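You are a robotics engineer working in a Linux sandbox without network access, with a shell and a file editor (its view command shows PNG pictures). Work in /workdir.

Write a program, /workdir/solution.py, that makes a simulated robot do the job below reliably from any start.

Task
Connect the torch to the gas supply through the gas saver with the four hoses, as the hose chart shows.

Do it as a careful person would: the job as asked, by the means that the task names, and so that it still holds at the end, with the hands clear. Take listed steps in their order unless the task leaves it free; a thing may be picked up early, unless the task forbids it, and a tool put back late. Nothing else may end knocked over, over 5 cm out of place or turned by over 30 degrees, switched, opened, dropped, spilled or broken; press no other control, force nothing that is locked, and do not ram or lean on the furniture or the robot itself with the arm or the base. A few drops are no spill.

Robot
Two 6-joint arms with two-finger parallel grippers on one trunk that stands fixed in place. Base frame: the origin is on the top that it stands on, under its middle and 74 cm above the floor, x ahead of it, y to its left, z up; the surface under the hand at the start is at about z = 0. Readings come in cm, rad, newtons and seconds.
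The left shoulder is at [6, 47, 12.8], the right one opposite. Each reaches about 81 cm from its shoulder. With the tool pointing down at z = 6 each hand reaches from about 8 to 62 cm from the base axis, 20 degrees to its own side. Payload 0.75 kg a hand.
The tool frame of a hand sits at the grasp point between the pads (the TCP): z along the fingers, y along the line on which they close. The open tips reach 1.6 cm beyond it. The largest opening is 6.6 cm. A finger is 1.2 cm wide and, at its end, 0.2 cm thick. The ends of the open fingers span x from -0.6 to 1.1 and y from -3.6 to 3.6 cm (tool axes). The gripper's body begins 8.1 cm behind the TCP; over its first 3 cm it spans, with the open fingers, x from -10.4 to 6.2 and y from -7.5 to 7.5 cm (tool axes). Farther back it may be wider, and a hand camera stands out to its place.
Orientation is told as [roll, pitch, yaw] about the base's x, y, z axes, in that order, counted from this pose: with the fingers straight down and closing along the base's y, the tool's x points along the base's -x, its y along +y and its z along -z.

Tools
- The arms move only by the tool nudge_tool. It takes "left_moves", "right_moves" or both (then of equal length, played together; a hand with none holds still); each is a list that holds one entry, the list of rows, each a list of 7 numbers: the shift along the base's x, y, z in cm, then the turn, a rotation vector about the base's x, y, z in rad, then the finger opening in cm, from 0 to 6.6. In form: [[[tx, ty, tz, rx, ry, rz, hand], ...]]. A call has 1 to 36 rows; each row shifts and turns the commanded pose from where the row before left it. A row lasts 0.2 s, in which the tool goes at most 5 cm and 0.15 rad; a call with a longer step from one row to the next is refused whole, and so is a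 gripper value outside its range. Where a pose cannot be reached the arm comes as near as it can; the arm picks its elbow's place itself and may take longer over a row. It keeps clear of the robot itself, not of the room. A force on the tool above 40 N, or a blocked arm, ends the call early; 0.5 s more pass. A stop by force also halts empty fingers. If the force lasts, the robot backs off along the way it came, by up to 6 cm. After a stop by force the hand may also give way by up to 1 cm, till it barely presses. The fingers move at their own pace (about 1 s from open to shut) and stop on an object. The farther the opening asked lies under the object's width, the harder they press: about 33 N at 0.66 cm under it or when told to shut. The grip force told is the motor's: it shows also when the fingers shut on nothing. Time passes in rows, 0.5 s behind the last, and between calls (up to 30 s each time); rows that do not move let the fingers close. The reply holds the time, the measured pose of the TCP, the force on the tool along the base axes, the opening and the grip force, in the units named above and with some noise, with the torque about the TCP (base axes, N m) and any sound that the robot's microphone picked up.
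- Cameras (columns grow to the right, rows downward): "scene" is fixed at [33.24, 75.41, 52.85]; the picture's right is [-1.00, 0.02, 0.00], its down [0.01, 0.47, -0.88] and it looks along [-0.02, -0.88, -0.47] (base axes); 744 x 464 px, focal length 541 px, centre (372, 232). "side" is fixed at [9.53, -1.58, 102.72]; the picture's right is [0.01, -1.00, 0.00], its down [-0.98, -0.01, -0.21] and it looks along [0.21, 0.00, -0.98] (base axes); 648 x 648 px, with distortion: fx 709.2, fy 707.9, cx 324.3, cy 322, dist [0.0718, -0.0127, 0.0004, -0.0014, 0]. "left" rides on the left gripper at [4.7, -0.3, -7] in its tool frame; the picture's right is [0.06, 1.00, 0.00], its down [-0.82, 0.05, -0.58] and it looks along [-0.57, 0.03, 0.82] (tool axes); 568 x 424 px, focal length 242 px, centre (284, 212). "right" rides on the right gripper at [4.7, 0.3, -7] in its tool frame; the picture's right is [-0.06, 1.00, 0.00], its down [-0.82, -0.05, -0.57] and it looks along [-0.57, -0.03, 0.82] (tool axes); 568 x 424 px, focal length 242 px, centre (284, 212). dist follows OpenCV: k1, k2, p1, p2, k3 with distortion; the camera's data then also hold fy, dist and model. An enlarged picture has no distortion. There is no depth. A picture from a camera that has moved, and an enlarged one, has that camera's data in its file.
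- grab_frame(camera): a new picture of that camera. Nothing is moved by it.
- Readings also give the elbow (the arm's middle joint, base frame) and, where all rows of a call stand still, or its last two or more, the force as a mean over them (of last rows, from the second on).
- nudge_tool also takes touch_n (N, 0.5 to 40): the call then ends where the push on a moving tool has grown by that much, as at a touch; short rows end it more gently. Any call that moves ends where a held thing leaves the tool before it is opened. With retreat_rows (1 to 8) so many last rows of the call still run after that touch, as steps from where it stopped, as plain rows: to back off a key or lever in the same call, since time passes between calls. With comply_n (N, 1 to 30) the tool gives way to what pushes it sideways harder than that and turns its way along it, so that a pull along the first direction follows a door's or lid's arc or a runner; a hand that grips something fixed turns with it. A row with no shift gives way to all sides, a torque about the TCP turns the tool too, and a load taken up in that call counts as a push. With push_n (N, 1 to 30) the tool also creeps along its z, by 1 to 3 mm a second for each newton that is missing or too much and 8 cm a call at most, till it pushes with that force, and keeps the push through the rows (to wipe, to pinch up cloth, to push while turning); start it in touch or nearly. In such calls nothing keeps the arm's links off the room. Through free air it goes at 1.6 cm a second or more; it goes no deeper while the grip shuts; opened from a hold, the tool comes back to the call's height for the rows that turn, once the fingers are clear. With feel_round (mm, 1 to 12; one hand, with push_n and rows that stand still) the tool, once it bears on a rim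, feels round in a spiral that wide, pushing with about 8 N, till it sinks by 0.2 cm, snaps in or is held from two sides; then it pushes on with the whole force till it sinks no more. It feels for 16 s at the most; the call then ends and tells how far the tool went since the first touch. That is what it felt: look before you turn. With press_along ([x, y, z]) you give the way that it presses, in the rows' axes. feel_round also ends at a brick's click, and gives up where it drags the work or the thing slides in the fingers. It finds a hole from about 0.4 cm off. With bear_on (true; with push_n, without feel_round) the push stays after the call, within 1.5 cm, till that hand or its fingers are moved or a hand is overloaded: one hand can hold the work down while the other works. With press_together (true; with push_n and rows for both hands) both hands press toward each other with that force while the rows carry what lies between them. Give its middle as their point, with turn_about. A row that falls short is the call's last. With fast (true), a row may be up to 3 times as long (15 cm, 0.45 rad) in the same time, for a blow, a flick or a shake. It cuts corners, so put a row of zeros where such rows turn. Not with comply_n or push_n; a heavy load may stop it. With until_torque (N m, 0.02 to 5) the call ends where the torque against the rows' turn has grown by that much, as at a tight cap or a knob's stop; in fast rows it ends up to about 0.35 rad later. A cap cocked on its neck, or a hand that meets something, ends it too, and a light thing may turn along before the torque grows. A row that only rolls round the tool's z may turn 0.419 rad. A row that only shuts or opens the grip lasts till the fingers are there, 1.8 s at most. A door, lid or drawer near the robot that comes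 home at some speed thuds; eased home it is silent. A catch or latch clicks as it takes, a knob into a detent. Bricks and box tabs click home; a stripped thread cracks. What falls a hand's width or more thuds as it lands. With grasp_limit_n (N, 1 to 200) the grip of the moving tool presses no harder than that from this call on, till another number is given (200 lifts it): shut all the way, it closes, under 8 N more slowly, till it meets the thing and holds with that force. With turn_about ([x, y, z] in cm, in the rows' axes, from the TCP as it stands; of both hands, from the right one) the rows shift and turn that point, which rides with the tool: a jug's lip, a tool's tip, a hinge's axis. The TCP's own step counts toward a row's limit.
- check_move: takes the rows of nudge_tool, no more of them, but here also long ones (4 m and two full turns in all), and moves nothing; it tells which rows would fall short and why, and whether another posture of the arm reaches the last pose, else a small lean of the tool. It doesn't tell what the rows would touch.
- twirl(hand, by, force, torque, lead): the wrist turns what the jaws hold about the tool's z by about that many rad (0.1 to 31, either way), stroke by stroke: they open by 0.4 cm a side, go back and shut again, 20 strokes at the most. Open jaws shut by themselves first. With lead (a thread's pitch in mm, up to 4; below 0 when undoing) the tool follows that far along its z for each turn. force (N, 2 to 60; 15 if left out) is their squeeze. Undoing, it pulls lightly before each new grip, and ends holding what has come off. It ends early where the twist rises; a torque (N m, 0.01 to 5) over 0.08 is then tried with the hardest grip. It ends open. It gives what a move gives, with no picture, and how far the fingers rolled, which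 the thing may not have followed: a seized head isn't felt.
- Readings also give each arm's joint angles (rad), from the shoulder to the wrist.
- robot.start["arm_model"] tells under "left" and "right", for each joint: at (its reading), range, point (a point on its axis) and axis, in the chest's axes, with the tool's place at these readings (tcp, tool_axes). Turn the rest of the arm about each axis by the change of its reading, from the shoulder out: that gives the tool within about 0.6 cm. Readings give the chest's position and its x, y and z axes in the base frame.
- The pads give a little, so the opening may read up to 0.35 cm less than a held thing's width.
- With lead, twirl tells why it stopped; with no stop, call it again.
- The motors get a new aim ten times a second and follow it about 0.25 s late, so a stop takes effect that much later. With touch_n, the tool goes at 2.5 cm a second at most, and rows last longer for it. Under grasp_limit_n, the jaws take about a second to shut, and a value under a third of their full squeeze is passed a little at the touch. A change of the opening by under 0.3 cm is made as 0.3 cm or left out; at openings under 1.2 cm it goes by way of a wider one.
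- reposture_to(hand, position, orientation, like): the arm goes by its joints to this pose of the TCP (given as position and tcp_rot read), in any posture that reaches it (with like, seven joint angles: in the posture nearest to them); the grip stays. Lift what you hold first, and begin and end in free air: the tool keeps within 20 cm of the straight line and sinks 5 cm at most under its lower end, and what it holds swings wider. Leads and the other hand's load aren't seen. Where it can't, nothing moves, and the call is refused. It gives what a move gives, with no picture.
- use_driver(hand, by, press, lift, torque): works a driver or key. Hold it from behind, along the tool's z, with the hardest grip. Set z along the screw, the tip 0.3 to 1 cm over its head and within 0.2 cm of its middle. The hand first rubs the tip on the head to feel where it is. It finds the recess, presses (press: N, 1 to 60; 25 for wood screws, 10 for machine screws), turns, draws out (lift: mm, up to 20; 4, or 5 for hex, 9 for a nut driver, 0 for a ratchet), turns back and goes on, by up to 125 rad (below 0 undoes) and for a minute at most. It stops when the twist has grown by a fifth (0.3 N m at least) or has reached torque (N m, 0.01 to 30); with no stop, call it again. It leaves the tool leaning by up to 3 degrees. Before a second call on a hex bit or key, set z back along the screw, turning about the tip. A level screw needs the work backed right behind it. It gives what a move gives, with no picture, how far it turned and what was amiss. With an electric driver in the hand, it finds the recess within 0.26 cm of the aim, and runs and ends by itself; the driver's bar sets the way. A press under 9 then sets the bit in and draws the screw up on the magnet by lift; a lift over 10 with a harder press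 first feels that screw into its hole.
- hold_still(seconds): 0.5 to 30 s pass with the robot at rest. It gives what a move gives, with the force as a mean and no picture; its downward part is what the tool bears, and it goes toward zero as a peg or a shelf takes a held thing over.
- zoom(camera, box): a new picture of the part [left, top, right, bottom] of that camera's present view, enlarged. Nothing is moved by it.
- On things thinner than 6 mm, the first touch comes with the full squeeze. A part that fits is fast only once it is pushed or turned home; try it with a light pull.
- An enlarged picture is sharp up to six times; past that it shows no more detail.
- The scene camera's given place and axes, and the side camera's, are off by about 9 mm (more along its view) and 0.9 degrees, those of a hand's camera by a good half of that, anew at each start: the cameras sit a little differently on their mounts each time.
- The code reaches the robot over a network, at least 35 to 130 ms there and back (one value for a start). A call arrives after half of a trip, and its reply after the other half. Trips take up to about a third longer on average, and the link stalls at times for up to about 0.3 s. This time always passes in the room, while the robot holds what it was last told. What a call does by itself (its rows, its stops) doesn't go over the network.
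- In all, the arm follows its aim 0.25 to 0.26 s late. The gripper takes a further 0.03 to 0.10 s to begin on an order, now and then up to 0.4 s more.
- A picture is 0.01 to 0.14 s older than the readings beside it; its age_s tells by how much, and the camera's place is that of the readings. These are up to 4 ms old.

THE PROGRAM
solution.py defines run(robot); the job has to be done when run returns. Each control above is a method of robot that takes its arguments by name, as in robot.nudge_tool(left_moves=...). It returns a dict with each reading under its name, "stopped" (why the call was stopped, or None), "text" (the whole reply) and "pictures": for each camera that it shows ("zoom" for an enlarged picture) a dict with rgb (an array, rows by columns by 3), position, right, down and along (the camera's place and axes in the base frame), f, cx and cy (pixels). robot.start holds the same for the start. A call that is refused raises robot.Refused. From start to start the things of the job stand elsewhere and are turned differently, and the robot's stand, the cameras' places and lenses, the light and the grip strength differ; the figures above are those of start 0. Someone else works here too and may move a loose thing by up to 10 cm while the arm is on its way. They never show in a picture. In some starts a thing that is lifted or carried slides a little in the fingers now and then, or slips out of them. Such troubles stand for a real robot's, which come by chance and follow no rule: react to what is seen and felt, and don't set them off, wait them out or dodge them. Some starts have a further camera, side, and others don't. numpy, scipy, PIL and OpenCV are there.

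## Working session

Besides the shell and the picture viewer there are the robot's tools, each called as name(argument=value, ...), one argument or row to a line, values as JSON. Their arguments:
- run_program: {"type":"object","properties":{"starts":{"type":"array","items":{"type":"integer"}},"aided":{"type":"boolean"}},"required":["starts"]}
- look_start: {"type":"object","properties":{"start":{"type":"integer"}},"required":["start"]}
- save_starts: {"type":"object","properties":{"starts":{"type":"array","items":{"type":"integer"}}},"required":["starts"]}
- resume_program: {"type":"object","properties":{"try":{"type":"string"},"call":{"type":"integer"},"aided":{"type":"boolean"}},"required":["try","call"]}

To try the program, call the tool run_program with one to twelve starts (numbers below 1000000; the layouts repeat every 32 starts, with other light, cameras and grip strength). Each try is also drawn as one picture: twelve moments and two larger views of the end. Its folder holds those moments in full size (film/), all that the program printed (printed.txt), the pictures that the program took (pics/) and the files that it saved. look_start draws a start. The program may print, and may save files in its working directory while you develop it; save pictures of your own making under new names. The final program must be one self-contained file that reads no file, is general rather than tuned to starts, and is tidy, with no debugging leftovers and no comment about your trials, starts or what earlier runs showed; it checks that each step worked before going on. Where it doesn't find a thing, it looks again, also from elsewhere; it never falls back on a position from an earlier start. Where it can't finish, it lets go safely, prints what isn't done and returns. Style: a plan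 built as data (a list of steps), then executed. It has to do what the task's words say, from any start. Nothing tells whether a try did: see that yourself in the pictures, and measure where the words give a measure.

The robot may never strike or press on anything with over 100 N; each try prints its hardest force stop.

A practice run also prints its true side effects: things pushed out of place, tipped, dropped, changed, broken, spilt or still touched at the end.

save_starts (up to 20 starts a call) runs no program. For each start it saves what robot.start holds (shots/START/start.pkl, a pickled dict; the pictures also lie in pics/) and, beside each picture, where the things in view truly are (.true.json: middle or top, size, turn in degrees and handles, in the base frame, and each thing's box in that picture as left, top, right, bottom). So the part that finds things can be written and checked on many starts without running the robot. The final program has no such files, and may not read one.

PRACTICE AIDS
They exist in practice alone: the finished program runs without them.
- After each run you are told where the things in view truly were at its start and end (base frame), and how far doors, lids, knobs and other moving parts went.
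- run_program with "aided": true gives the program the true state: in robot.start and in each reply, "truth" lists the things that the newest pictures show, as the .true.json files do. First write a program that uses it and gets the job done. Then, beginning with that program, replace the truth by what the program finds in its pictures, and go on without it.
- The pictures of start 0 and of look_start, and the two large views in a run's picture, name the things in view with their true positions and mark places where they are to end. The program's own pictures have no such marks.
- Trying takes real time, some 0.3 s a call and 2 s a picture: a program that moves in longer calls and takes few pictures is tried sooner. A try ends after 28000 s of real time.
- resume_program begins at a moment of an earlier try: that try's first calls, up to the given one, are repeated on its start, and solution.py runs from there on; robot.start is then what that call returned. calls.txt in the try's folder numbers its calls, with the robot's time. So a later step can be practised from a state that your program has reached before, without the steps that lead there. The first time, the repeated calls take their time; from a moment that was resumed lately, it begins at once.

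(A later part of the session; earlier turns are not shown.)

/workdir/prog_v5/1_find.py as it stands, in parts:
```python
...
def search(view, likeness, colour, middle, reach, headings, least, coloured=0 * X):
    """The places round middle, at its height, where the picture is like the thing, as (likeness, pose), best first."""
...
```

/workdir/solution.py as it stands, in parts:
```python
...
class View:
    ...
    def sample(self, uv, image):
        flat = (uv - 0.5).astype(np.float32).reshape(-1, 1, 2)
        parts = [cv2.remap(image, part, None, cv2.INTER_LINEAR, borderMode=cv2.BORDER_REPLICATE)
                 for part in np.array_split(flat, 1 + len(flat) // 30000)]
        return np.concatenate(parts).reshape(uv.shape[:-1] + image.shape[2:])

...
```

run_program(
  starts=[50028,51008,52002,52995,53989,54987,55986,56981,57978,58975,59937,60936],
)

```text
start 50028: the program ran to its end; ended at 878 s after 611 calls; force stops 0; side effects: none; picture: runs/034_start50028/film.png
truly, at the start (base frame, cm): blue hose middle [20.8, 18.6, 0.6]; blue hose plug middle [36.1, 28.1, 0.9], turned -107.0 degrees; blue hose plug middle [28.9, 1.0, 1.0], turned -116.0 degrees; red hose middle [30.4, 9.6, 0.9]; red hose plug middle [40.3, 15.5, 0.9], turned -95.0 degrees; red hose plug middle [39.0, 1.0, 0.9], turned -95.0 degrees; blue hose middle [25.0, -6.7, 0.6]; blue hose plug middle [38.1, 5.2, 0.9], turned -96.0 degrees; blue hose plug middle [36.4, -21.7, 1.0], turned -102.0 degrees; red hose middle [34.9, -22.2, 0.5]; red hose plug middle [46.5, -20.4, 0.9], turned -119.0 degrees; red hose plug middle [39.4, -33.0, 0.9], turned -120.0 degrees; hose chart middle [62.1, -3.5, 14.8], turned -89.0 degrees
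truly, at the end (base frame, cm): blue hose middle [30.0, 16.3, 2.3]; blue hose plug middle [42.3, 29.5, 4.5], turned -90.0 degrees; blue hose plug middle [42.2, 3.1, 4.5], turned -91.0 degrees; red hose middle [33.0, 16.7, 4.3]; red hose plug middle [42.3, 23.5, 4.5], turned -90.0 degrees; red hose plug middle [42.3, 9.0, 4.5], turned -91.0 degrees; blue hose middle [30.0, -19.7, 2.3]; blue hose plug middle [42.2, -7.0, 4.5], turned -89.0 degrees; blue hose plug middle [42.3, -32.5, 4.5], turned -90.0 degrees; red hose middle [33.1, -20.3, 3.6]; red hose plug middle [42.3, -13.0, 4.5], turned -89.0 degrees; red hose plug middle [42.3, -27.5, 4.5], turned -90.0 degrees; scrap tray middle [28.0, 49.0, 1.5], turned -90.0 degrees
Could not yet plug a hose into the red socket of the gas saver OUT: the red hose lies too near the sockets there.
Could not yet plug a hose into the red socket of the gas saver OUT: its plug had to be drawn clear first.
Could not yet plug a hose into the blue socket of the gas saver OUT: its plug had to be drawn clear first.
The four hoses are connected and all plugs are latched.

start 51008: the program ran to its end; ended at 888 s after 585 calls; force stops 0; side effects: none; picture: runs/034_start51008/film.png
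truly, at the start (base frame, cm): blue hose middle [17.5, 11.0, 0.5]; blue hose plug middle [26.2, 27.0, 0.9], turned -75.0 degrees; blue hose plug middle [33.0, 1.4, 0.9], turned -75.0 degrees; red hose middle [31.1, 18.5, 0.5]; red hose plug middle [39.6, 26.6, 0.9], turned -85.0 degrees; red hose plug middle [41.0, 12.2, 0.9], turned -85.0 degrees; blue hose middle [23.9, -25.8, 0.7]; blue hose plug middle [30.7, -8.9, 0.9], turned -63.0 degrees; blue hose plug middle [40.0, -32.1, 0.9], turned -64.0 degrees; red hose middle [18.7, -11.9, 0.5]; red hose plug middle [27.6, -3.3, 0.9], turned -79.0 degrees; red hose plug middle [28.1, -17.6, 0.9], turned -78.0 degrees; hose chart middle [61.2, -5.8, 14.8], turned -89.0 degrees; scrap tray middle [28.0, 49.0, 1.5], turned -90.0 degrees
truly, at the end (base frame, cm): blue hose middle [30.0, 16.3, 2.3]; blue hose plug middle [42.3, 29.5, 4.5], turned -90.0 degrees; blue hose plug middle [42.2, 3.0, 4.5], turned -91.0 degrees; red hose middle [33.0, 16.4, 3.7]; red hose plug middle [42.3, 23.5, 4.5], turned -91.0 degrees; red hose plug middle [42.3, 9.0, 4.5], turned -91.0 degrees; blue hose middle [31.5, -19.4, 2.9]; blue hose plug middle [42.3, -7.0, 4.5], turned -90.0 degrees; blue hose plug middle [42.3, -32.5, 4.5], turned -90.0 degrees; red hose middle [33.1, -20.2, 3.2]; red hose plug middle [42.3, -13.0, 4.5], turned -90.0 degrees; red hose plug middle [42.3, -27.5, 4.5], turned -90.0 degrees; scrap tray middle [28.0, 49.0, 1.5], turned -90.0 degrees; brown diaphragm middle [36.0, 60.0, 0.9], turned -90.0 degrees; new diaphragm middle [19.0, 60.0, 0.9], turned -90.0 degrees; hose chart middle [61.2, -5.8, 14.8], turned -89.0 degrees
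Could not yet plug a hose into the red socket of the supply: its plug had to be drawn clear first.
The four hoses are connected and all plugs are latched.

start 52002: the program ran to its end; ended at 1037 s after 690 calls; force stops 0; side effects: none; picture: runs/034_start52002/film.png
truly, at the start (base frame, cm): blue hose middle [22.6, 16.0, 0.5]; blue hose plug middle [35.9, 28.5, 0.9], turned -94.0 degrees; blue hose plug middle [34.2, 2.0, 0.9], turned -93.0 degrees; red hose middle [20.1, 15.6, 1.1]; red hose plug middle [26.9, 24.7, 0.9], turned -73.0 degrees; red hose plug middle [30.5, 14.2, 0.9], turned -57.0 degrees; blue hose middle [17.3, -22.3, 0.7]; blue hose plug middle [28.0, -7.5, 0.9], turned -78.0 degrees; blue hose plug middle [31.3, -32.7, 0.9], turned -80.0 degrees; red hose middle [20.2, -12.2, 0.5]; red hose plug middle [28.6, -4.2, 0.9], turned -84.0 degrees; red hose plug middle [30.3, -17.9, 0.9], turned -81.0 degrees; hose chart middle [55.2, -2.1, 14.8], turned -92.0 degrees
truly, at the end (base frame, cm): blue hose middle [25.0, 16.2, 2.3]; blue hose plug middle [37.3, 29.5, 4.5], turned -89.0 degrees; blue hose plug middle [37.3, 3.0, 4.5], turned -90.0 degrees; red hose middle [28.0, 16.4, 3.8]; red hose plug middle [37.3, 23.5, 4.5], turned -90.0 degrees; red hose plug middle [37.2, 9.1, 4.5], turned -91.0 degrees; blue hose middle [25.0, -19.9, 2.3]; blue hose plug middle [37.3, -7.0, 4.5], turned -89.0 degrees; blue hose plug middle [37.3, -32.5, 4.5], turned -90.0 degrees; red hose middle [28.3, -20.2, 2.8]; red hose plug middle [37.3, -13.0, 4.5], turned -90.0 degrees; red hose plug middle [37.3, -27.5, 4.5], turned -90.0 degrees; scrap tray middle [23.0, 49.0, 1.5], turned -90.0 degrees; brown diaphragm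 middle [31.0, 60.0, 0.9], turned -90.0 degrees; hose chart middle [55.2, -2.1, 14.8], turned -92.0 degrees; new diaphragm middle [14.0, 60.0, 0.9], turned -90.0 degrees
Could not yet plug a hose into the blue socket of the supply: its plug had to be drawn clear first.
Could not yet plug a hose into the blue socket of the gas saver OUT: its plug had to be drawn clear first.
Could not yet check the plug in the red socket of the gas saver OUT: the plug has come loose.
The four hoses are connected and all plugs are latched.

start 52995: the program ran to its end; ended at 927 s after 639 calls; force stops 0; side effects: none; picture: runs/034_start52995/film.png
truly, at the start (base frame, cm): blue hose middle [20.3, 10.5, 0.7]; blue hose plug middle [30.4, 26.2, 0.9], turned -76.0 degrees; blue hose plug middle [34.8, -0.2, 0.9], turned -78.0 degrees; red hose middle [30.3, 19.4, 0.5]; red hose plug middle [39.9, 27.5, 0.9], turned -94.0 degrees; red hose plug middle [39.0, 13.1, 0.9], turned -94.0 degrees; blue hose middle [27.3, -4.4, 0.5]; blue hose plug middle [42.4, 5.2, 0.9], turned -103.0 degrees; blue hose plug middle [36.6, -19.7, 0.9], turned -103.0 degrees; red hose middle [38.6, -25.6, 0.5]; red hose plug middle [49.9, -20.3, 0.9], turned -108.0 degrees; red hose plug middle [45.5, -34.1, 0.9], turned -108.0 degrees; hose chart middle [65.8, -0.3, 14.8], turned -93.0 degrees; scrap tray middle [33.0, 49.0, 1.5], turned -90.0 degrees
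truly, at the end (base frame, cm): blue hose middle [35.0, 16.2, 2.3]; blue hose plug middle [47.3, 29.5, 4.5], turned -90.0 degrees; blue hose plug middle [47.3, 3.1, 4.5], turned -91.0 degrees; red hose middle [38.2, 14.9, 3.7]; red hose plug middle [47.3, 23.5, 4.5], turned -90.0 degrees; red hose plug middle [47.3, 9.1, 4.5], turned -91.0 degrees; blue hose middle [35.5, -17.5, 2.5]; blue hose plug middle [47.3, -7.0, 4.5], turned -90.0 degrees; blue hose plug middle [47.3, -32.5, 4.5], turned -90.0 degrees; red hose middle [38.3, -21.9, 3.8]; red hose plug middle [47.3, -13.0, 4.5], turned -89.0 degrees; red hose plug middle [47.3, -27.5, 4.5], turned -89.0 degrees; scrap tray middle [33.0, 49.0, 1.5], turned -90.0 degrees; brown diaphragm middle [41.0, 60.0, 0.9], turned -90.0 degrees
Could not yet plug a hose into the blue socket of the gas saver OUT: its plug had to be drawn clear first.
Could not yet plug a hose into the red socket of the gas saver OUT: its plug had to be drawn clear first.
The four hoses are connected and all plugs are latched.

start 53989: the program ran to its end; ended at 988 s after 633 calls; force stops 0; side effects: none; picture: runs/034_start53989/film.png
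truly, at the start (base frame, cm): blue hose middle [22.0, 11.8, 0.5]; blue hose plug middle [32.9, 26.4, 0.9], turned -83.0 degrees; blue hose plug middle [36.0, 0.1, 0.9], turned -83.0 degrees; red hose middle [32.0, 11.5, 0.5]; red hose plug middle [38.6, 21.2, 0.9], turned -72.0 degrees; red hose plug middle [43.1, 7.4, 0.9], turned -72.0 degrees; blue hose middle [27.6, -16.1, 0.7]; blue hose plug middle [41.2, -6.9, 0.9], turned -107.0 degrees; blue hose plug middle [38.8, -29.8, 0.9], turned -97.0 degrees; red hose middle [34.1, -29.1, 0.5]; red hose plug middle [39.8, -18.7, 0.9], turned -65.0 degrees; red hose plug middle [45.3, -31.9, 0.9], turned -66.0 degrees; hose chart middle [65.6, -0.5, 14.8], turned -92.0 degrees; scrap tray middle [33.0, 49.0, 1.5], turned -90.0 degrees
truly, at the end (base frame, cm): blue hose middle [35.0, 16.3, 2.3]; blue hose plug middle [47.3, 29.5, 4.5], turned -90.0 degrees; blue hose plug middle [47.3, 3.0, 4.5], turned -91.0 degrees; red hose middle [38.0, 16.2, 3.8]; red hose plug middle [47.3, 23.5, 4.5], turned -90.0 degrees; red hose plug middle [47.3, 9.0, 4.5], turned -90.0 degrees; blue hose middle [35.0, -19.9, 2.2]; blue hose plug middle [47.2, -7.0, 4.5], turned -90.0 degrees; blue hose plug middle [47.3, -32.5, 4.5], turned -90.0 degrees; red hose middle [38.0, -20.3, 3.6]; red hose plug middle [47.3, -13.0, 4.5], turned -89.0 degrees; red hose plug middle [47.3, -27.5, 4.5], turned -89.0 degrees; scrap tray middle [33.0, 49.0, 1.5], turned -90.0 degrees; new diaphragm middle [24.0, 60.0, 0.9], turned -90.0 degrees; brown diaphragm middle [41.0, 60.0, 0.9], turned -90.0 degrees
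Could not yet plug a hose into the blue socket of the torch: its plug had to be drawn clear first.
Could not yet plug a hose into the red socket of the torch: its plug had to be drawn clear first.
The four hoses are connected and all plugs are latched.

start 54987: the program ran to its end; ended at 876 s after 617 calls; force stops 0; side effects: none; picture: runs/034_start54987/film.png
truly, at the start (base frame, cm): blue hose middle [25.4, 18.4, 0.5]; blue hose plug middle [39.5, 29.9, 0.9], turned -97.0 degrees; blue hose plug middle [36.2, 3.6, 0.9], turned -97.0 degrees; red hose middle [31.1, 15.2, 0.5]; red hose plug middle [40.2, 22.7, 0.9], turned -89.0 degrees; red hose plug middle [40.6, 8.2, 0.9], turned -89.0 degrees; blue hose middle [26.2, -17.9, 0.5]; blue hose plug middle [39.0, -5.5, 0.9], turned -92.0 degrees; blue hose plug middle [38.5, -31.0, 0.9], turned -92.0 degrees; red hose middle [23.1, -13.9, 0.9]; red hose plug middle [28.8, -3.4, 0.9], turned -66.0 degrees; red hose plug middle [34.6, -17.5, 0.9], turned -70.0 degrees; hose chart middle [62.1, -2.4, 14.8], turned -88.0 degrees; scrap tray middle [28.0, 49.0, 1.5], turned -90.0 degrees
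truly, at the end (base frame, cm): blue hose middle [30.0, 16.3, 2.3]; blue hose plug middle [42.3, 29.5, 4.5], turned -90.0 degrees; blue hose plug middle [42.2, 3.0, 4.5], turned -91.0 degrees; red hose middle [33.0, 16.3, 3.7]; red hose plug middle [42.3, 23.5, 4.5], turned -91.0 degrees; red hose plug middle [42.2, 9.0, 4.5], turned -91.0 degrees; blue hose middle [30.0, -19.8, 2.3]; blue hose plug middle [42.2, -7.0, 4.5], turned -89.0 degrees; blue hose plug middle [42.3, -32.5, 4.5], turned -90.0 degrees; red hose middle [33.0, -20.2, 3.7]; red hose plug middle [42.3, -13.0, 4.5], turned -90.0 degrees; red hose plug middle [42.3, -27.5, 4.5], turned -90.0 degrees; scrap tray middle [28.0, 49.0, 1.5], turned -90.0 degrees
Could not yet plug a hose into the red socket of the supply: its plug had to be drawn clear first.
Could not yet plug a hose into the blue socket of the supply: its plug had to be drawn clear first.
The four hoses are connected and all plugs are latched.

start 55986: the program ran to its end; ended at 897 s after 606 calls; force stops 0; side effects: none; picture: runs/034_start55986/film.png
truly, at the start (base frame, cm): blue hose middle [27.6, 20.0, 0.5]; blue hose plug middle [43.9, 28.1, 0.9], turned -110.0 degrees; blue hose plug middle [34.8, 3.2, 0.9], turned -110.0 degrees; red hose middle [33.6, 12.3, 0.5]; red hose plug middle [39.8, 22.3, 0.9], turned -70.0 degrees; red hose plug middle [44.8, 8.7, 0.9], turned -70.0 degrees; blue hose middle [24.0, -18.7, 0.7]; blue hose plug middle [38.5, -8.5, 1.0], turned -99.0 degrees; blue hose plug middle [34.5, -32.8, 0.9], turned -98.0 degrees; red hose middle [34.2, -12.7, 0.5]; red hose plug middle [40.5, -2.8, 0.9], turned -71.0 degrees; red hose plug middle [45.3, -16.5, 0.9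], turned -71.0 degrees; hose chart middle [65.3, -2.4, 14.8], turned -85.0 degrees
truly, at the end (base frame, cm): blue hose middle [35.0, 16.2, 2.3]; blue hose plug middle [47.3, 29.5, 4.5], turned -90.0 degrees; blue hose plug middle [47.2, 3.1, 4.5], turned -91.0 degrees; red hose middle [38.1, 16.2, 3.6]; red hose plug middle [47.3, 23.5, 4.5], turned -90.0 degrees; red hose plug middle [47.2, 9.0, 4.5], turned -90.0 degrees; blue hose middle [35.0, -19.8, 2.2]; blue hose plug middle [47.3, -7.0, 4.5], turned -89.0 degrees; blue hose plug middle [47.3, -32.5, 4.5], turned -90.0 degrees; red hose middle [38.0, -20.4, 3.9]; red hose plug middle [47.3, -13.0, 4.5], turned -89.0 degrees; red hose plug middle [47.3, -27.5, 4.5], turned -90.0 degrees; scrap tray middle [33.0, 49.0, 1.5], turned -90.0 degrees; brown diaphragm middle [41.0, 60.0, 0.9], turned -90.0 degrees
Could not yet plug a hose into the blue socket of the supply: its plug had to be drawn clear first.
Could not yet plug a hose into the red socket of the gas saver OUT: its plug had to be drawn clear first.
The four hoses are connected and all plugs are latched.

start 56981: the program ran to its end; ended at 902 s after 589 calls; force stops 0; side effects: none; picture: runs/034_start56981/film.png
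truly, at the start (base frame, cm): blue hose middle [30.1, 23.3, 0.7]; blue hose plug middle [42.6, 35.2, 0.9], turned -93.0 degrees; blue hose plug middle [43.3, 10.9, 0.9], turned -90.0 degrees; red hose middle [36.4, 11.0, 0.5]; red hose plug middle [46.4, 16.7, 0.9], turned -101.0 degrees; red hose plug middle [44.7, 2.2, 0.9], turned -101.0 degrees; blue hose middle [25.8, -17.4, 0.5]; blue hose plug middle [37.1, -3.6, 0.9], turned -85.0 degrees; blue hose plug middle [39.4, -29.0, 0.9], turned -85.0 degrees; red hose middle [31.6, -18.5, 0.5]; red hose plug middle [39.9, -10.2, 0.9], turned -83.0 degrees; red hose plug middle [41.6, -24.6, 0.9], turned -83.0 degrees; hose chart middle [65.9, 6.6, 14.8], turned -90.0 degrees; scrap tray middle [33.0, 54.0, 1.5], turned -90.0 degrees
truly, at the end (base frame, cm): blue hose middle [35.0, 21.3, 2.3]; blue hose plug middle [47.3, 34.5, 4.5], turned -90.0 degrees; blue hose plug middle [47.3, 8.0, 4.5], turned -90.0 degrees; red hose middle [38.1, 21.3, 3.7]; red hose plug middle [47.3, 28.5, 4.5], turned -90.0 degrees; red hose plug middle [47.3, 14.0, 4.5], turned -90.0 degrees; blue hose middle [35.1, -14.8, 2.3]; blue hose plug middle [47.3, -2.0, 4.5], turned -89.0 degrees; blue hose plug middle [47.3, -27.5, 4.5], turned -90.0 degrees; red hose middle [38.1, -15.3, 3.6]; red hose plug middle [47.2, -8.0, 4.5], turned -89.0 degrees; red hose plug middle [47.3, -22.5, 4.5], turned -90.0 degrees; scrap tray middle [33.0, 54.0, 1.5], turned -90.0 degrees
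Could not yet plug a hose into the red socket of the gas saver IN: its plug had to be drawn clear first.
The four hoses are connected and all plugs are latched.

start 57978: the program ran to its end; ended at 994 s after 670 calls; force stops 0; side effects: none; picture: runs/034_start57978/film.png
truly, at the start (base frame, cm): blue hose middle [22.0, 18.9, 0.5]; blue hose plug middle [34.7, 32.1, 0.9], turned -90.0 degrees; blue hose plug middle [34.5, 5.6, 0.9], turned -90.0 degrees; red hose middle [30.9, 19.9, 0.5]; red hose plug middle [40.7, 26.3, 0.9], turned -95.0 degrees; red hose plug middle [39.5, 11.9, 0.9], turned -95.0 degrees; blue hose middle [22.7, -18.6, 0.7]; blue hose plug middle [32.2, -2.5, 1.0], turned -72.0 degrees; blue hose plug middle [37.1, -28.1, 0.9], turned -73.0 degrees; red hose middle [29.1, -8.1, 0.5]; red hose plug middle [37.8, -0.2, 0.9], turned -86.0 degrees; red hose plug middle [38.8, -14.7, 0.9], turned -86.0 degrees; hose chart middle [60.7, 7.4, 14.8], turned -94.0 degrees
truly, at the end (base frame, cm): blue hose middle [30.0, 21.2, 2.3]; blue hose plug middle [42.3, 34.5, 4.5], turned -90.0 degrees; blue hose plug middle [42.2, 8.0, 4.5], turned -91.0 degrees; red hose middle [33.0, 21.2, 3.7]; red hose plug middle [42.3, 28.5, 4.5], turned -90.0 degrees; red hose plug middle [42.3, 14.0, 4.5], turned -90.0 degrees; blue hose middle [30.0, -14.8, 2.3]; blue hose plug middle [42.2, -2.0, 4.5], turned -89.0 degrees; blue hose plug middle [42.3, -27.5, 4.5], turned -90.0 degrees; red hose middle [33.1, -15.4, 3.6]; red hose plug middle [42.3, -8.0, 4.5], turned -89.0 degrees; red hose plug middle [42.3, -22.5, 4.5], turned -90.0 degrees; scrap tray middle [28.0, 54.0, 1.5], turned -90.0 degrees; hose chart middle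 [60.7, 7.4, 14.8], turned -94.0 degrees
Could not yet plug a hose into the red socket of the supply: its plug had to be drawn clear first.
Could not yet plug a hose into the blue socket of the gas saver OUT: its plug had to be drawn clear first.
Could not yet plug a hose into the red socket of the gas saver OUT: its plug had to be drawn clear first.
The four hoses are connected and all plugs are latched.

start 58975: the program ran to its end; ended at 810 s after 551 calls; force stops 0; side effects: none; picture: runs/034_start58975/film.png
truly, at the start (base frame, cm): blue hose middle [28.4, 10.0, 0.9]; blue hose plug middle [40.9, 24.2, 0.9], turned -82.0 degrees; blue hose plug middle [41.0, -2.2, 0.9], turned -85.0 degrees; red hose middle [26.5, 6.2, 0.5]; red hose plug middle [32.2, 16.3, 0.9], turned -67.0 degrees; red hose plug middle [37.6, 3.9, 0.9], turned -62.0 degrees; blue hose middle [30.5, -23.4, 0.5]; blue hose plug middle [44.8, -12.7, 0.9], turned -99.0 degrees; blue hose plug middle [40.9, -37.8, 0.9], turned -98.0 degrees; red hose middle [25.0, -23.3, 1.3]; red hose plug middle [35.0, -17.9, 0.9], turned -99.0 degrees; red hose plug middle [33.7, -30.5, 0.9], turned -90.0 degrees; hose chart middle [66.7, -4.2, 14.8], turned -91.0 degrees
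truly, at the end (base frame, cm): blue hose middle [35.0, 11.3, 2.3]; blue hose plug middle [47.3, 24.5, 4.5], turned -90.0 degrees; blue hose plug middle [47.3, -2.0, 4.5], turned -90.0 degrees; red hose middle [38.0, 11.4, 3.6]; red hose plug middle [47.3, 18.5, 4.5], turned -91.0 degrees; red hose plug middle [47.2, 4.0, 4.5], turned -91.0 degrees; blue hose middle [35.0, -24.7, 2.3]; blue hose plug middle [47.2, -12.0, 4.5], turned -89.0 degrees; blue hose plug middle [47.3, -37.5, 4.5], turned -90.0 degrees; red hose middle [38.1, -25.3, 3.7]; red hose plug middle [47.3, -18.0, 4.5], turned -89.0 degrees; red hose plug middle [47.3, -32.5, 4.5], turned -90.0 degrees; scrap tray middle [33.0, 44.0, 1.5], turned -90.0 degrees; new diaphragm middle [24.0, 55.0, 0.9], turned -90.0 degrees; brown diaphragm middle [41.0, 55.0, 0.9], turned -90.0 degrees
The four hoses are connected and all plugs are latched.

start 59937: the program ran to its end; ended at 870 s after 586 calls; force stops 0; side effects: none; picture: runs/034_start59937/film.png
truly, at the start (base frame, cm): blue hose middle [28.5, 18.5, 0.5]; blue hose plug middle [43.0, 29.6, 0.9], turned -99.0 degrees; blue hose plug middle [38.8, 3.5, 0.9], turned -99.0 degrees; red hose middle [25.7, 10.0, 0.9]; red hose plug middle [37.1, 11.3, 0.9], turned -123.0 degrees; red hose plug middle [29.8, -1.2, 0.9], turned -123.0 degrees; blue hose middle [24.1, -19.7, 0.5]; blue hose plug middle [37.2, -7.5, 0.9], turned -93.0 degrees; blue hose plug middle [36.0, -33.0, 0.9], turned -93.0 degrees; red hose middle [24.8, -19.8, 0.5]; red hose plug middle [33.4, -11.9, 0.9], turned -85.0 degrees; red hose plug middle [34.6, -26.4, 0.9], turned -85.0 degrees; hose chart middle [65.8, 3.2, 14.8], turned -87.0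 degrees
truly, at the end (base frame, cm): blue hose middle [35.0, 16.4, 2.3]; blue hose plug middle [47.3, 29.6, 4.5], turned -91.0 degrees; blue hose plug middle [47.3, 3.1, 4.5], turned -91.0 degrees; red hose middle [38.0, 16.4, 3.7]; red hose plug middle [47.3, 23.5, 4.5], turned -91.0 degrees; red hose plug middle [47.2, 9.1, 4.5], turned -91.0 degrees; blue hose middle [35.0, -19.8, 2.3]; blue hose plug middle [47.3, -7.0, 4.5], turned -89.0 degrees; blue hose plug middle [47.3, -32.5, 4.5], turned -90.0 degrees; red hose middle [38.1, -20.2, 3.7]; red hose plug middle [47.3, -13.0, 4.5], turned -90.0 degrees; red hose plug middle [47.3, -27.5, 4.5], turned -90.0 degrees; scrap tray middle [33.0, 49.0, 1.5], turned -90.0 degrees; new diaphragm middle [24.0, 60.0, 0.9], turned -90.0 degrees; brown diaphragm middle [41.0, 60.0, 0.9], turned -90.0 degrees
The four hoses are connected and all plugs are latched.

start 60936: the program ran to its end; ended at 995 s after 696 calls; force stops 1, the hardest at 40 N; side effects: none; picture: runs/034_start60936/film.png
truly, at the start (base frame, cm): blue hose middle [24.8, 19.7, 0.7]; blue hose plug middle [40.0, 30.3, 0.9], turned -98.0 degrees; blue hose plug middle [34.1, 3.5, 0.9], turned -106.0 degrees; red hose middle [22.7, 15.5, 0.8]; red hose plug middle [30.5, 24.5, 0.9], turned -76.0 degrees; red hose plug middle [32.9, 10.8, 0.9], turned -74.0 degrees; blue hose middle [22.7, -23.8, 0.5]; blue hose plug middle [32.6, -8.9, 0.9], turned -79.0 degrees; blue hose plug middle [37.5, -33.9, 0.9], turned -79.0 degrees; red hose middle [29.5, -16.3, 1.3]; red hose plug middle [40.0, -9.8, 0.9], turned -100.0 degrees; red hose plug middle [37.5, -24.1, 0.9], turned -100.0 degrees; hose chart middle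 [61.2, -7.5, 14.8], turned -89.0 degrees; scrap tray middle [28.0, 49.0, 1.5], turned -90.0 degrees
truly, at the end (base frame, cm): blue hose middle [30.0, 16.1, 2.3]; blue hose plug middle [42.3, 29.5, 4.5], turned -90.0 degrees; blue hose plug middle [42.3, 3.0, 4.5], turned -89.0 degrees; red hose middle [33.0, 16.3, 3.7]; red hose plug middle [42.3, 23.5, 4.5], turned -90.0 degrees; red hose plug middle [42.3, 9.0, 4.5], turned -90.0 degrees; blue hose middle [30.0, -19.8, 2.3]; blue hose plug middle [42.3, -7.0, 4.5], turned -89.0 degrees; blue hose plug middle [42.3, -32.5, 4.5], turned -90.0 degrees; red hose middle [33.1, -21.2, 4.5]; red hose plug middle [42.3, -13.0, 4.5], turned -90.0 degrees; red hose plug middle [42.3, -27.5, 4.5], turned -90.0 degrees; scrap tray middle [28.0, 49.0, 1.5], turned -90.0 degrees; hose chart middle [61.2, -7.5, 14.8], turned -89.0 degrees
Could not yet plug a hose into the blue socket of the supply: its plug had to be drawn clear first.
Could not yet plug a hose into the blue socket of the gas saver IN: its plug had to be drawn clear first.
Could not yet plug a hose into the blue socket of the gas saver IN: its plug had to be drawn clear first.
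Could not yet plug a hose into the blue socket of the gas saver IN: its plug had to be drawn clear first.
The four hoses are connected and all plugs are latched.
```

```bash
cd /workdir && n=$(grep -n "stopped in row.*\(40\|force on the tool\|overload\|blocked\)" runs/034_start60936/notes.txt | grep -v "as much as was asked" | head -1 | cut -d: -f1); sed -n "$((n-16)),$((n+14))p" runs/034_start60936/notes.txt | grep -v "head pan, tilt: \[[0-9., ]*\]'\]$" | cut -c1-300; echo ------; n=$(grep -n "come loose" runs/034_start52002/notes.txt | cut -d: -f1); sed -n "$((n-4)),$((n+34))p" runs/034_start52002/notes.txt | cut -c1-200; for r in runs/034_start*; do echo $r $(grep -c "RESULT.*True" $r/notes.txt) $(grep -c "RESULT.*False" $r/notes.txt) $(grep DEPTH $r/notes.txt | tail -8 | awk '{print $3}'); done
```

```text
[638]       up [-0.37 -0.    0.  ]
[639]       socket [43.35  3.39  4.41] [ 0.  -0.1  1.2] 0.92
[639]    see tip [-0.32  0.05 -0.02] ang [0.3 0.7] met 0.74 held [0.36 0.   0.99] tilt 0.28 o 1.84 F [-4.1  5.5 -0.9]
[640]       * 916.0 ['the left tool went since the first touch: [0.72, -0.03, 0.1]', 'stopped in row 3 (left hand): it sank and bears again, or is held from two sides; the commanded pose is now the measured one']
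[641]       socket [43.35  3.32  4.42] [ 0.  -0.1  1.2] 0.93
[641]    see tip [ 0.82 -0.01  0.  ] ang [ 0.8 -1.2] met 0.69 held [0.37 0.   1.  ] tilt 0.25 o 1.84 F [-0.5 -0.6  1.4]
[642]       press 2 tip [ 0.82 -0.02 -0.1 ] ang [ 0.2 -0.3] F [-4.    3.02  1.79] o 1.82 False
[643]       socket [43.34  3.33  4.39] [ 0.  -0.1  1.2] 0.89
[643]    see tip [ 0.83 -0.01  0.01] ang [0.9 1.8] met 0.76 held [0.37 0.01 1.  ] tilt 0.27 o 1.82 F [-4.    3.02  1.79]
[644]       press 6 tip [ 0.88 -0.04  0.28] ang [-0.7  0.9] F [-14.2   12.91  -9.59] o 1.82 False
[645]       press 10 tip [ 0.89 -0.05  0.25] ang [-0.4 -0. ] F [-15.15   8.27   1.73] o 1.82 False
[646]       socket [43.32  3.27  4.4 ] [ 0.  -0.1  1.2] 0.94
[646]    see tip [ 0.87 -0.01 -0.01] ang [-0.3 -3.1] met 0.69 held [0.4  0.   1.01] tilt 0.24 o 1.82 F [-15.15   8.27   1.73]
[647]       press 14 tip [ 1.08  0.04 -0.19] ang [ 0.7 -0.5] F [-14.24  -3.46   1.33] o 1.77 False
[648]       * 929.3 ['heard: snap']
[648]       press 18 tip [ 1.63  0.05 -0.12] ang [0.1 0.8] F [-16.47   0.51   1.26] o 1.63 True
[649]       * 931.8 ['stopped in row 10 (left hand): the force on the tool passed its limit at 40 N (the readings are from after the stop); the commanded pose is now the measured one']
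[649]       press 21 tip [ 1.63  0.06 -0.02] ang [-0.8  0.4] F [-2.   3.2  0.8] o 1.61 True
[650]       press 0 tip [ 1.63  0.08 -0.01] ang [-0.4 -0. ] F [-1.46  3.11 -4.31] o 1.61 True
[650] RESULT the blue socket of the gas saver IN True [ 1.63  0.08 -0.01]
[654]    inspect the blue socket of the gas saver IN 0.87 [ 0.27 -0.1   0.  ]
[654]       socket [43.35  3.33  4.39] [ 0.  -0.1  1.2] 0.96
[654]    DEPTH 1.53 [0.13 0.   0.  ] [ 0.01 -0.    0.13]
[670]    hose red 2.4 torch gas saver OUT 
[670]    hose blue 2.4 torch gas saver OUT 
[670]    hose red 3.2 supply gas saver IN 
[670]    hose blue 3.3 gas saver IN supply 
[672]    inspect the red socket of the supply 0.79 [0.23 0.03 0.05]
[672]       socket [43.28 23.69  4.32] [-0.   0.5  1.3] 0.91
[672]    DEPTH 1.43 [ 0.03 -0.    0.  ] [-0.01 -0.    0.04]
[675]    inspect the blue socket of the supply 0.76 [0.22 0.01 0.  ]
------
[619]    DEPTH 1.43 [ 0.03  0.   -0.  ] [0.   0.   0.03]
[623]    inspect the red socket of the gas saver OUT 0.87 [ 0.17  0.02 -0.09]
[623]       socket [ 38.65 -12.22   4.58] [0.  0.4 0.4] 0.98
[623]    DEPTH 1.29 [-0.11 -0.01 -0.  ] [-0.07 -0.   -0.04]
[623] SETBACK check the plug in the red socket of the gas saver OUT the plug has come loose
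[627]    inspect the red socket of the gas saver OUT 0.87 [ 0.18 -0.05 -0.11]
[627]       socket [ 38.68 -12.26   4.55] [0.  0.4 0.4] 0.96
[627]    DEPTH 1.29 [-0.11 -0.01 -0.  ] [-0.09 -0.   -0.02]
[630]    again 0.87 [-1.7   0.24  3.14] [-2.6 -3.2 -0.7]
[632]    again 0.83 [-1.49  0.09  1.25] [-2.4 -3.  -0.2]
[634]    again 0.83 [-1.48 -0.02  1.38] [-2.  -3.6 -0.3]
[636]       press 2 tip [ 1.3   0.04 -0.  ] ang [-0.3  0.3] F [-4.23 -4.19  0.51] o 0.99 False
[637]       press 6 tip [ 1.32  0.02 -0.02] ang [ 0.1 -0.1] F [-7.52 -2.73 -1.2 ] o 0.99 False
[638]       press 10 tip [1.37 0.05 0.01] ang [0.  0.1] F [-10.71  -3.2   -1.18] o 0.99 False
[639]       press 14 tip [ 1.44  0.04 -0.  ] ang [0.2 0.1] F [-18.11  -5.87   0.97] o 0.99 False
[640]       press 18 tip [ 1.45  0.01 -0.02] ang [-0.2 -0. ] F [-20.43  -4.29   1.89] o 0.99 False
[641]       press 21 tip [ 1.45  0.   -0.01] ang [-0.1 -0. ] F [-25.78  -7.27  -0.79] o 0.99 False
[642]       press 24 tip [ 1.46 -0.01 -0.02] ang [-0.2 -0. ] F [-26.89  -4.94   2.02] o 0.99 False
[643]       press 27 tip [ 1.46 -0.07 -0.  ] ang [-0.7  0.1] F [-30.51  -4.43  -0.57] o 0.99 False
[644]       press 0 tip [ 1.43 -0.06 -0.08] ang [-0.7 -0.5] F [6.16 8.91 2.36] o 0.99 False
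[644] RESULT the red socket of the gas saver OUT False [ 1.43 -0.06 -0.08]
[648]    inspect the red socket of the gas saver OUT 0.79 [ 0.24  0.02 -0.02]
[648]       socket [ 38.65 -12.24   4.56] [0.  0.4 0.4] 0.95
[648]    DEPTH 1.42 [0.02 0.   0.  ] [ 0.02  0.   -0.  ]
[664]    hose blue 2.7 gas saver OUT torch 
[664]    hose blue 2.9 supply gas saver IN 
[664]    hose red 3.1 supply gas saver IN 
[664]    hose red 3.9 torch gas saver OUT 
[666]    inspect the red socket of the supply 0.79 [0.2  0.04 0.07]
[666]       socket [38.13 23.85  4.32] [-0.  -0.3  1.5] 0.95
[666]    DEPTH 1.42 [0.02 0.01 0.  ] [-0.03  0.    0.05]
[669]    inspect the blue socket of the supply 0.79 [ 0.2  -0.01  0.05]
[669]       socket [38.02 29.73  4.35] [-0.  -0.1  1.9] 0.95
[669]    DEPTH 1.43 [ 0.03 -0.01 -0.  ] [ 0.01 -0.01  0.02]
[672]    inspect the red socket of the gas saver IN 0.79 [0.25 0.09 0.05]
[672]       socket [38.22  9.49  4.37] [-0.  -0.7  1.8] 0.89
[672]    DEPTH 1.39 [-0.01  0.02  0.  ] [-0.03  0.02  0.03]
[675]    inspect the blue socket of the gas saver IN 0.79 [0.27 0.   0.04]
[675]       socket [38.24  3.49  4.37] [ 0.  -0.8  1.5] 0.91
runs/034_start50028 8 0 1.53 1.43 1.4 1.39 1.39 1.38 1.42 1.42
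runs/034_start51008 8 0 1.37 1.43 1.4 1.35 1.41 1.41 1.39 1.41
runs/034_start52002 7 2 1.42 1.43 1.39 1.44 1.42 1.4 1.41 1.42
runs/034_start52995 8 0 1.43 1.43 1.4 1.43 1.41 1.38 1.39 1.42
runs/034_start53989 8 0 1.49 1.43 1.4 1.41 1.39 1.35 1.39 1.38
runs/034_start54987 8 0 1.4 1.43 1.38 1.38 1.39 1.38 1.41 1.42
runs/034_start55986 8 0 1.43 1.43 1.37 1.4 1.41 1.37 1.41 1.42
runs/034_start56981 8 0 1.43 1.44 1.42 1.42 1.38 1.43 1.42 1.42
runs/034_start57978 8 0 1.43 1.43 1.4 1.37 1.42 1.38 1.41 1.41
runs/034_start58975 8 0 1.4 1.42 1.39 1.44 1.42 1.5 1.42 1.42
runs/034_start59937 8 0 1.42 1.41 1.33 1.4 1.41 1.39 1.41 1.42
runs/034_start60936 8 0 1.43 1.42 1.37 1.52 1.41 1.39 1.41 1.42
```

```bash
cd /workdir && n=$(grep -n "RESULT.*False" runs/034_start52002/notes.txt | head -1 | cut -d: -f1); sed -n "$((n-22)),$((n+4))p" runs/034_start52002/notes.txt | cut -c1-220; grep -E "RESULT|DEPTH|>>>" runs/034_start52002/notes.txt | cut -c1-120 | head -36; python - <<'E'
import re,glob,numpy as np
mv=[]
for d in sorted(glob.glob('/workdir/runs/034_start*')):
    L=[l for l in open(d+'/notes.txt') if ' press ' in l]
    for a,b in zip(L,L[1:]):
        if a.strip().endswith('True') and b.strip().endswith('True') and ' press 0 ' not in b and ' press 0 ' not in a:
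            ta,tb=[float(re.search(r'tip \[\s*([-\d.]+)',x).group(1)) for x in(a,b)]
            fa,fb=[float(re.search(r'F \[\s*([-\d.]+)',x).group(1)) for x in(a,b)]
            mv.append((round(tb-ta,2),ta,fa,fb))
mv.sort(); print(len(mv)); print(mv[:5]); print(mv[-12:]); print(np.percentile([m[3] for m in mv],[0,5,50,95]))
E
```

```text
[221]    see tip [-0.33  0.02 -0.03] ang [-0.2 -0. ] met 0.8 held [0.23 0.02 0.91] tilt 0.29 o 1.84 F [-2.3  3.9  0.3]
[222]       * 299.1 ['the left tool went since the first touch: [0.7, 0.0, -0.06]', 'stopped in row 3 (left hand): it sank and bears again, or is held from two sides; the commanded pose is now the measured one']
[223]       socket [38.09  9.43  4.41] [-0.  -0.7  1.8] 0.75
[223]    see tip [ 0.85 -0.   -0.03] ang [-0.5  0.2] met 0.7 held [0.23 0.02 0.89] tilt 0.26 o 1.82 F [-1.9  1.2 -0.2]
[224]       press 2 tip [ 0.81 -0.02  0.02] ang [-0.2  0.2] F [-2.42  2.49 -0.5 ] o 1.82 False
[225]       socket [38.16  9.47  4.39] [-0.  -0.7  1.8] 0.8
[225]    see tip [ 0.77 -0.01  0.01] ang [-0.3  0.2] met 0.69 held [0.23 0.02 0.9 ] tilt 0.26 o 1.82 F [-2.42  2.49 -0.5 ]
[226]       press 6 tip [ 0.75 -0.09  0.05] ang [-0.4  0.1] F [-7.83  3.85 -1.73] o 1.82 False
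[227]       press 10 tip [ 0.85 -0.07  0.04] ang [-0.2  0.2] F [-12.12   4.84  -0.3 ] o 1.82 False
[228]       socket [38.1   9.41  4.42] [-0.  -0.7  1.8] 0.76
[228]    see tip [ 0.92 -0.01 -0.04] ang [-0.2 -0. ] met 0.67 held [0.24 0.02 0.89] tilt 0.26 o 1.82 F [-12.12   4.84  -0.3 ]
[229]       press 14 tip [ 0.97 -0.04  0.01] ang [-0.   0.2] F [-15.35   3.29   0.14] o 1.82 False
[230]       press 18 tip [ 1.07 -0.03 -0.01] ang [0.  0.2] F [-22.56   8.39   0.49] o 1.82 False
[231]       socket [38.29  9.39  4.42] [-0.  -0.7  1.8] 0.48
[231]    see tip [ 1.45 -0.04 -0.03] ang [-0.4  0.6] met 0.71 held [0.24 0.02 0.89] tilt 0.26 o 1.82 F [-22.56   8.39   0.49]
[232]       press 21 tip [ 1.47 -0.05  0.02] ang [0.1 0.4] F [-22.8    2.33   0.07] o 1.82 False
[233]       press 24 tip [ 1.48 -0.06  0.02] ang [0.1 0.3] F [-27.14   5.06   1.28] o 1.82 False
[234]       socket [38.11  9.34  4.4 ] [-0.  -0.7  1.8] 0.72
[234]    see tip [ 1.47 -0.01 -0.03] ang [-0.3 -0.3] met 0.59 held [0.26 0.02 0.88] tilt 0.26 o 1.82 F [-27.14   5.06   1.28]
[235]       press 27 tip [ 1.48 -0.02  0.02] ang [-0.1 -0.1] F [-27.19   3.88  -0.58] o 1.82 False
[236]       press 30 tip [ 1.75  0.05 -0.01] ang [0.5 0.7] F [-30.04   9.06  -0.6 ] o 1.74 False
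[237]       press 0 tip [ 1.72  0.17 -0.12] ang [ 1.3 -0.2] F [ 4.68 -7.44  1.75] o 1.71 False
[237] RESULT the red socket of the gas saver IN False [ 1.72  0.17 -0.12]
[241]    inspect the red socket of the gas saver IN 0.8 [ 0.23 -0.04 -0.06]
[241]       socket [38.15  9.48  4.37] [-0.  -0.7  1.8] 0.93
[241]    DEPTH 1.4 [-0.    0.02  0.  ] [ 0.    0.02 -0.  ]
[257]    hose blue 1.5 [27. -6. 15.] torch 
[91] >>> the red socket of the supply left 0.3 0.0 snag 0 [-0.7, 2.5, 0.0, 0.0, 3.1, 2.3, 0.6, -0.2]
[124] RESULT the red socket of the supply True [1.39 0.02 0.01]
[128]    DEPTH 1.43 [0.03 0.   0.  ] [0.   0.   0.04]
[144] >>> the blue socket of the torch right 0.3 0.0 snag 0 [-4.0, 0.5, 0.0, 0.0, 2.6, 2.0, 0.6, -0.2]
[177] RESULT the blue socket of the torch True [1.43 0.02 0.01]
[181]    DEPTH 1.43 [ 0.03 -0.    0.  ] [-0.01 -0.    0.04]
[197] >>> the red socket of the gas saver IN left 0.3 0.0 snag 0 [-4.0, 0.5, 0.0, 0.0, 2.8, 2.1, 0.0, -4.0]
[237] RESULT the red socket of the gas saver IN False [ 1.72  0.17 -0.12]
[241]    DEPTH 1.4 [-0.    0.02  0.  ] [ 0.    0.02 -0.  ]
[257] >>> the blue socket of the gas saver IN left 0.3 0.0 snag 0 [-4.0, 0.5, -4.0, 0.0, 2.7, 2.0, 0.0, -4.0]
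[291] RESULT the blue socket of the gas saver IN True [1.45 0.11 0.04]
[295]    DEPTH 1.45 [0.05 0.   0.  ] [0.04 0.   0.  ]
[311] >>> the red socket of the torch right 0.3 0.0 snag 0 [-4.0, 0.5, -4.0, -4.0, 2.7, 2.0, 0.0, -4.0]
[343] RESULT the red socket of the torch True [1.42 0.   0.05]
[347]    DEPTH 1.41 [ 0.01 -0.01 -0.  ] [-0.11 -0.01  0.12]
[363] >>> the blue socket of the supply None None None snag 0 [-4.0, 0.5, -4.0, -4.0, 2.4, 2.9, -4.0, -4.0]
[389] >>> the blue socket of the supply left 0.3 0.0 snag 0 [-4.0, 1.0, -4.0, -4.0, 2.3, 3.0, -4.0, -4.0]
[426] RESULT the blue socket of the supply True [1.35 0.03 0.08]
[430]    DEPTH 1.43 [ 0.03 -0.01 -0.  ] [ 0.   -0.01  0.03]
[446] >>> the red socket of the gas saver OUT right 0.3 0.0 snag 0 [-4.0, -3.0, -4.0, -4.0, 2.3, 3.0, -4.0, -4.0]
[480] RESULT the red socket of the gas saver OUT True [ 1.44  0.01 -0.02]
[484]    DEPTH 1.4 [ 0.   -0.01  0.  ] [ 0.   -0.01  0.  ]
[528] >>> the blue socket of the gas saver OUT None None None snag 0 [-4.0, -3.0, -4.0, -4.0, -4.0, 3.0, -4.0, -4.0]
[554] >>> the blue socket of the gas saver OUT right 0.3 0.0 snag 0 [-4.0, -3.0, -4.0, -4.0, -4.0, 3.0, -4.0, -4.0]
[588] RESULT the blue socket of the gas saver OUT True [ 1.41  0.01 -0.08]
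[592]    DEPTH 1.4 [-0.   -0.02  0.  ] [-0.03 -0.02  0.03]
[610]    DEPTH 1.42 [ 0.02  0.01 -0.  ] [-0.04  0.01  0.07]
[613]    DEPTH 1.42 [ 0.02 -0.01  0.  ] [-0.04 -0.01  0.06]
[616]    DEPTH 1.4 [ 0.    0.02 -0.  ] [-0.02  0.02  0.02]
[619]    DEPTH 1.43 [ 0.03  0.   -0.  ] [0.   0.   0.03]
[623]    DEPTH 1.29 [-0.11 -0.01 -0.  ] [-0.07 -0.   -0.04]
[627]    DEPTH 1.29 [-0.11 -0.01 -0.  ] [-0.09 -0.   -0.02]
[644] RESULT the red socket of the gas saver OUT False [ 1.43 -0.06 -0.08]
[648]    DEPTH 1.42 [0.02 0.   0.  ] [ 0.02  0.   -0.  ]
[666]    DEPTH 1.42 [0.02 0.01 0.  ] [-0.03  0.    0.05]
[669]    DEPTH 1.43 [ 0.03 -0.01 -0.  ] [ 0.01 -0.01  0.02]
94
[(-0.02, 1.43, -23.83, -2.4), (-0.01, 1.41, -15.77, -26.81), (-0.01, 1.42, -20.23, -29.89), (-0.01, 1.44, -17.84, -30.16), (0.0, 1.35, -18.4, -27.97)]
[(0.05, 1.19, -17.2, -28.17), (0.05, 1.33, -17.73, -26.19), (0.05, 1.39, -17.13, -25.88), (0.07, 1.14, -14.96, -24.87), (0.08, 1.32, -14.4, -30.91), (0.08, 1.33, -18.19, -25.94), (0.08, 1.34, -15.35, -31.18), (0.08, 1.4, -16.96, -29.86), (0.09, 1.23, -15.25, -22.3), (0.1, 1.28, -15.26, -32.72), (0.1, 1.31, -14.57, -26.29), (0.13, 1.16, -16.2, -20.18)]
[-32.72   -31.05   -27.73   -22.4885]
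```

```bash
cd /workdir && cp prog_v5/5_work.py prog/5_work.py && diff -r prog prog_v5; ./build.sh final && cp solution.py final_v3.py && awk 'length>120' solution.py; grep -n -E "note\(|#dbg|open\(|pickle|truth|trace_call|import " solution.py; grep -n "#" solution.py | cut -c1-130; python -m pyflakes solution.py 2>&1 | head; python - <<'E'
import random
random.seed(11)
lay=random.sample(range(32),12)
st=[32*(2200+97*i)+l for i,l in enumerate(lay)]
print(st,lay)
rest=[l for l in range(32) if l not in lay]; random.shuffle(rest)
print([32*(4000+89*i)+l for i,l in enumerate(rest)],rest)
E
```

```text
diff -r prog/0_base.py prog_v5/0_base.py
28c28
< HOME_DEPTH, LATCHED_DEPTH = 1.35, 1.3
---
> HOME_DEPTH, LATCHED_DEPTH = 1.35, 1.2
diff -r prog/2_fit.py prog_v5/2_fit.py
166c166
<     """Measures a piece of hose. Its width tells how high it is; one that is partly hidden seems to lie too low."""
---
>     """Measures a piece of hose; its width in the picture tells how high it is."""
174c174
<     return Pose(view.at_height(piece.p, HOSE_R) if piece.p[2] < -0.3 else piece.p, piece.R).level()
---
>     return piece.level()
1409 solution.py
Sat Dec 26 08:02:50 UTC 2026
6:import itertools
7:from dataclasses import dataclass, field, replace
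8:from functools import cached_property, partial
9:from typing import Callable
11:import cv2
12:import numpy as np
13:from scipy.ndimage import gaussian_filter1d
14:from scipy.optimize import least_squares
15:from scipy.spatial.transform import Rotation
19:# The pairs of sockets from left to right, and which of them the hose chart joins, like colour to like.
24:# A plug's frame lies in the middle of its coloured hexagon, a socket's in its face; x runs the way the plug goes in.
31:# How red, green and blue change from a part to what lies beside it.
47:# ---------------------------------------------------------------- geometry
132:# ---------------------------------------------------------------- pictures
183:# ---------------------------------------------------------------- finding things by their colours
307:# ---------------------------------------------------------------- measuring things by their edges
493:# ---------------------------------------------------------------- a hand
693:# ---------------------------------------------------------------- what is on the bench
997:# ---------------------------------------------------------------- handling the hoses
1305:# ---------------------------------------------------------------- the plan
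python3.13: No module named pyflakes
[70428, 73531, 76625, 79742, 82840, 85934, 89050, 92144, 95250, 98342, 101445, 104575] [28, 27, 17, 30, 24, 14, 26, 16, 18, 6, 5, 31]
[128023, 130877, 133718, 136563, 139396, 142255, 145113, 147945, 150792, 153632, 156492, 159341, 162186, 165025, 167874, 170731, 173588, 176419, 179271, 182133] [23, 29, 22, 19, 4, 15, 25, 9, 8, 0, 12, 13, 10, 1, 2, 11, 20, 3, 7, 21]
```

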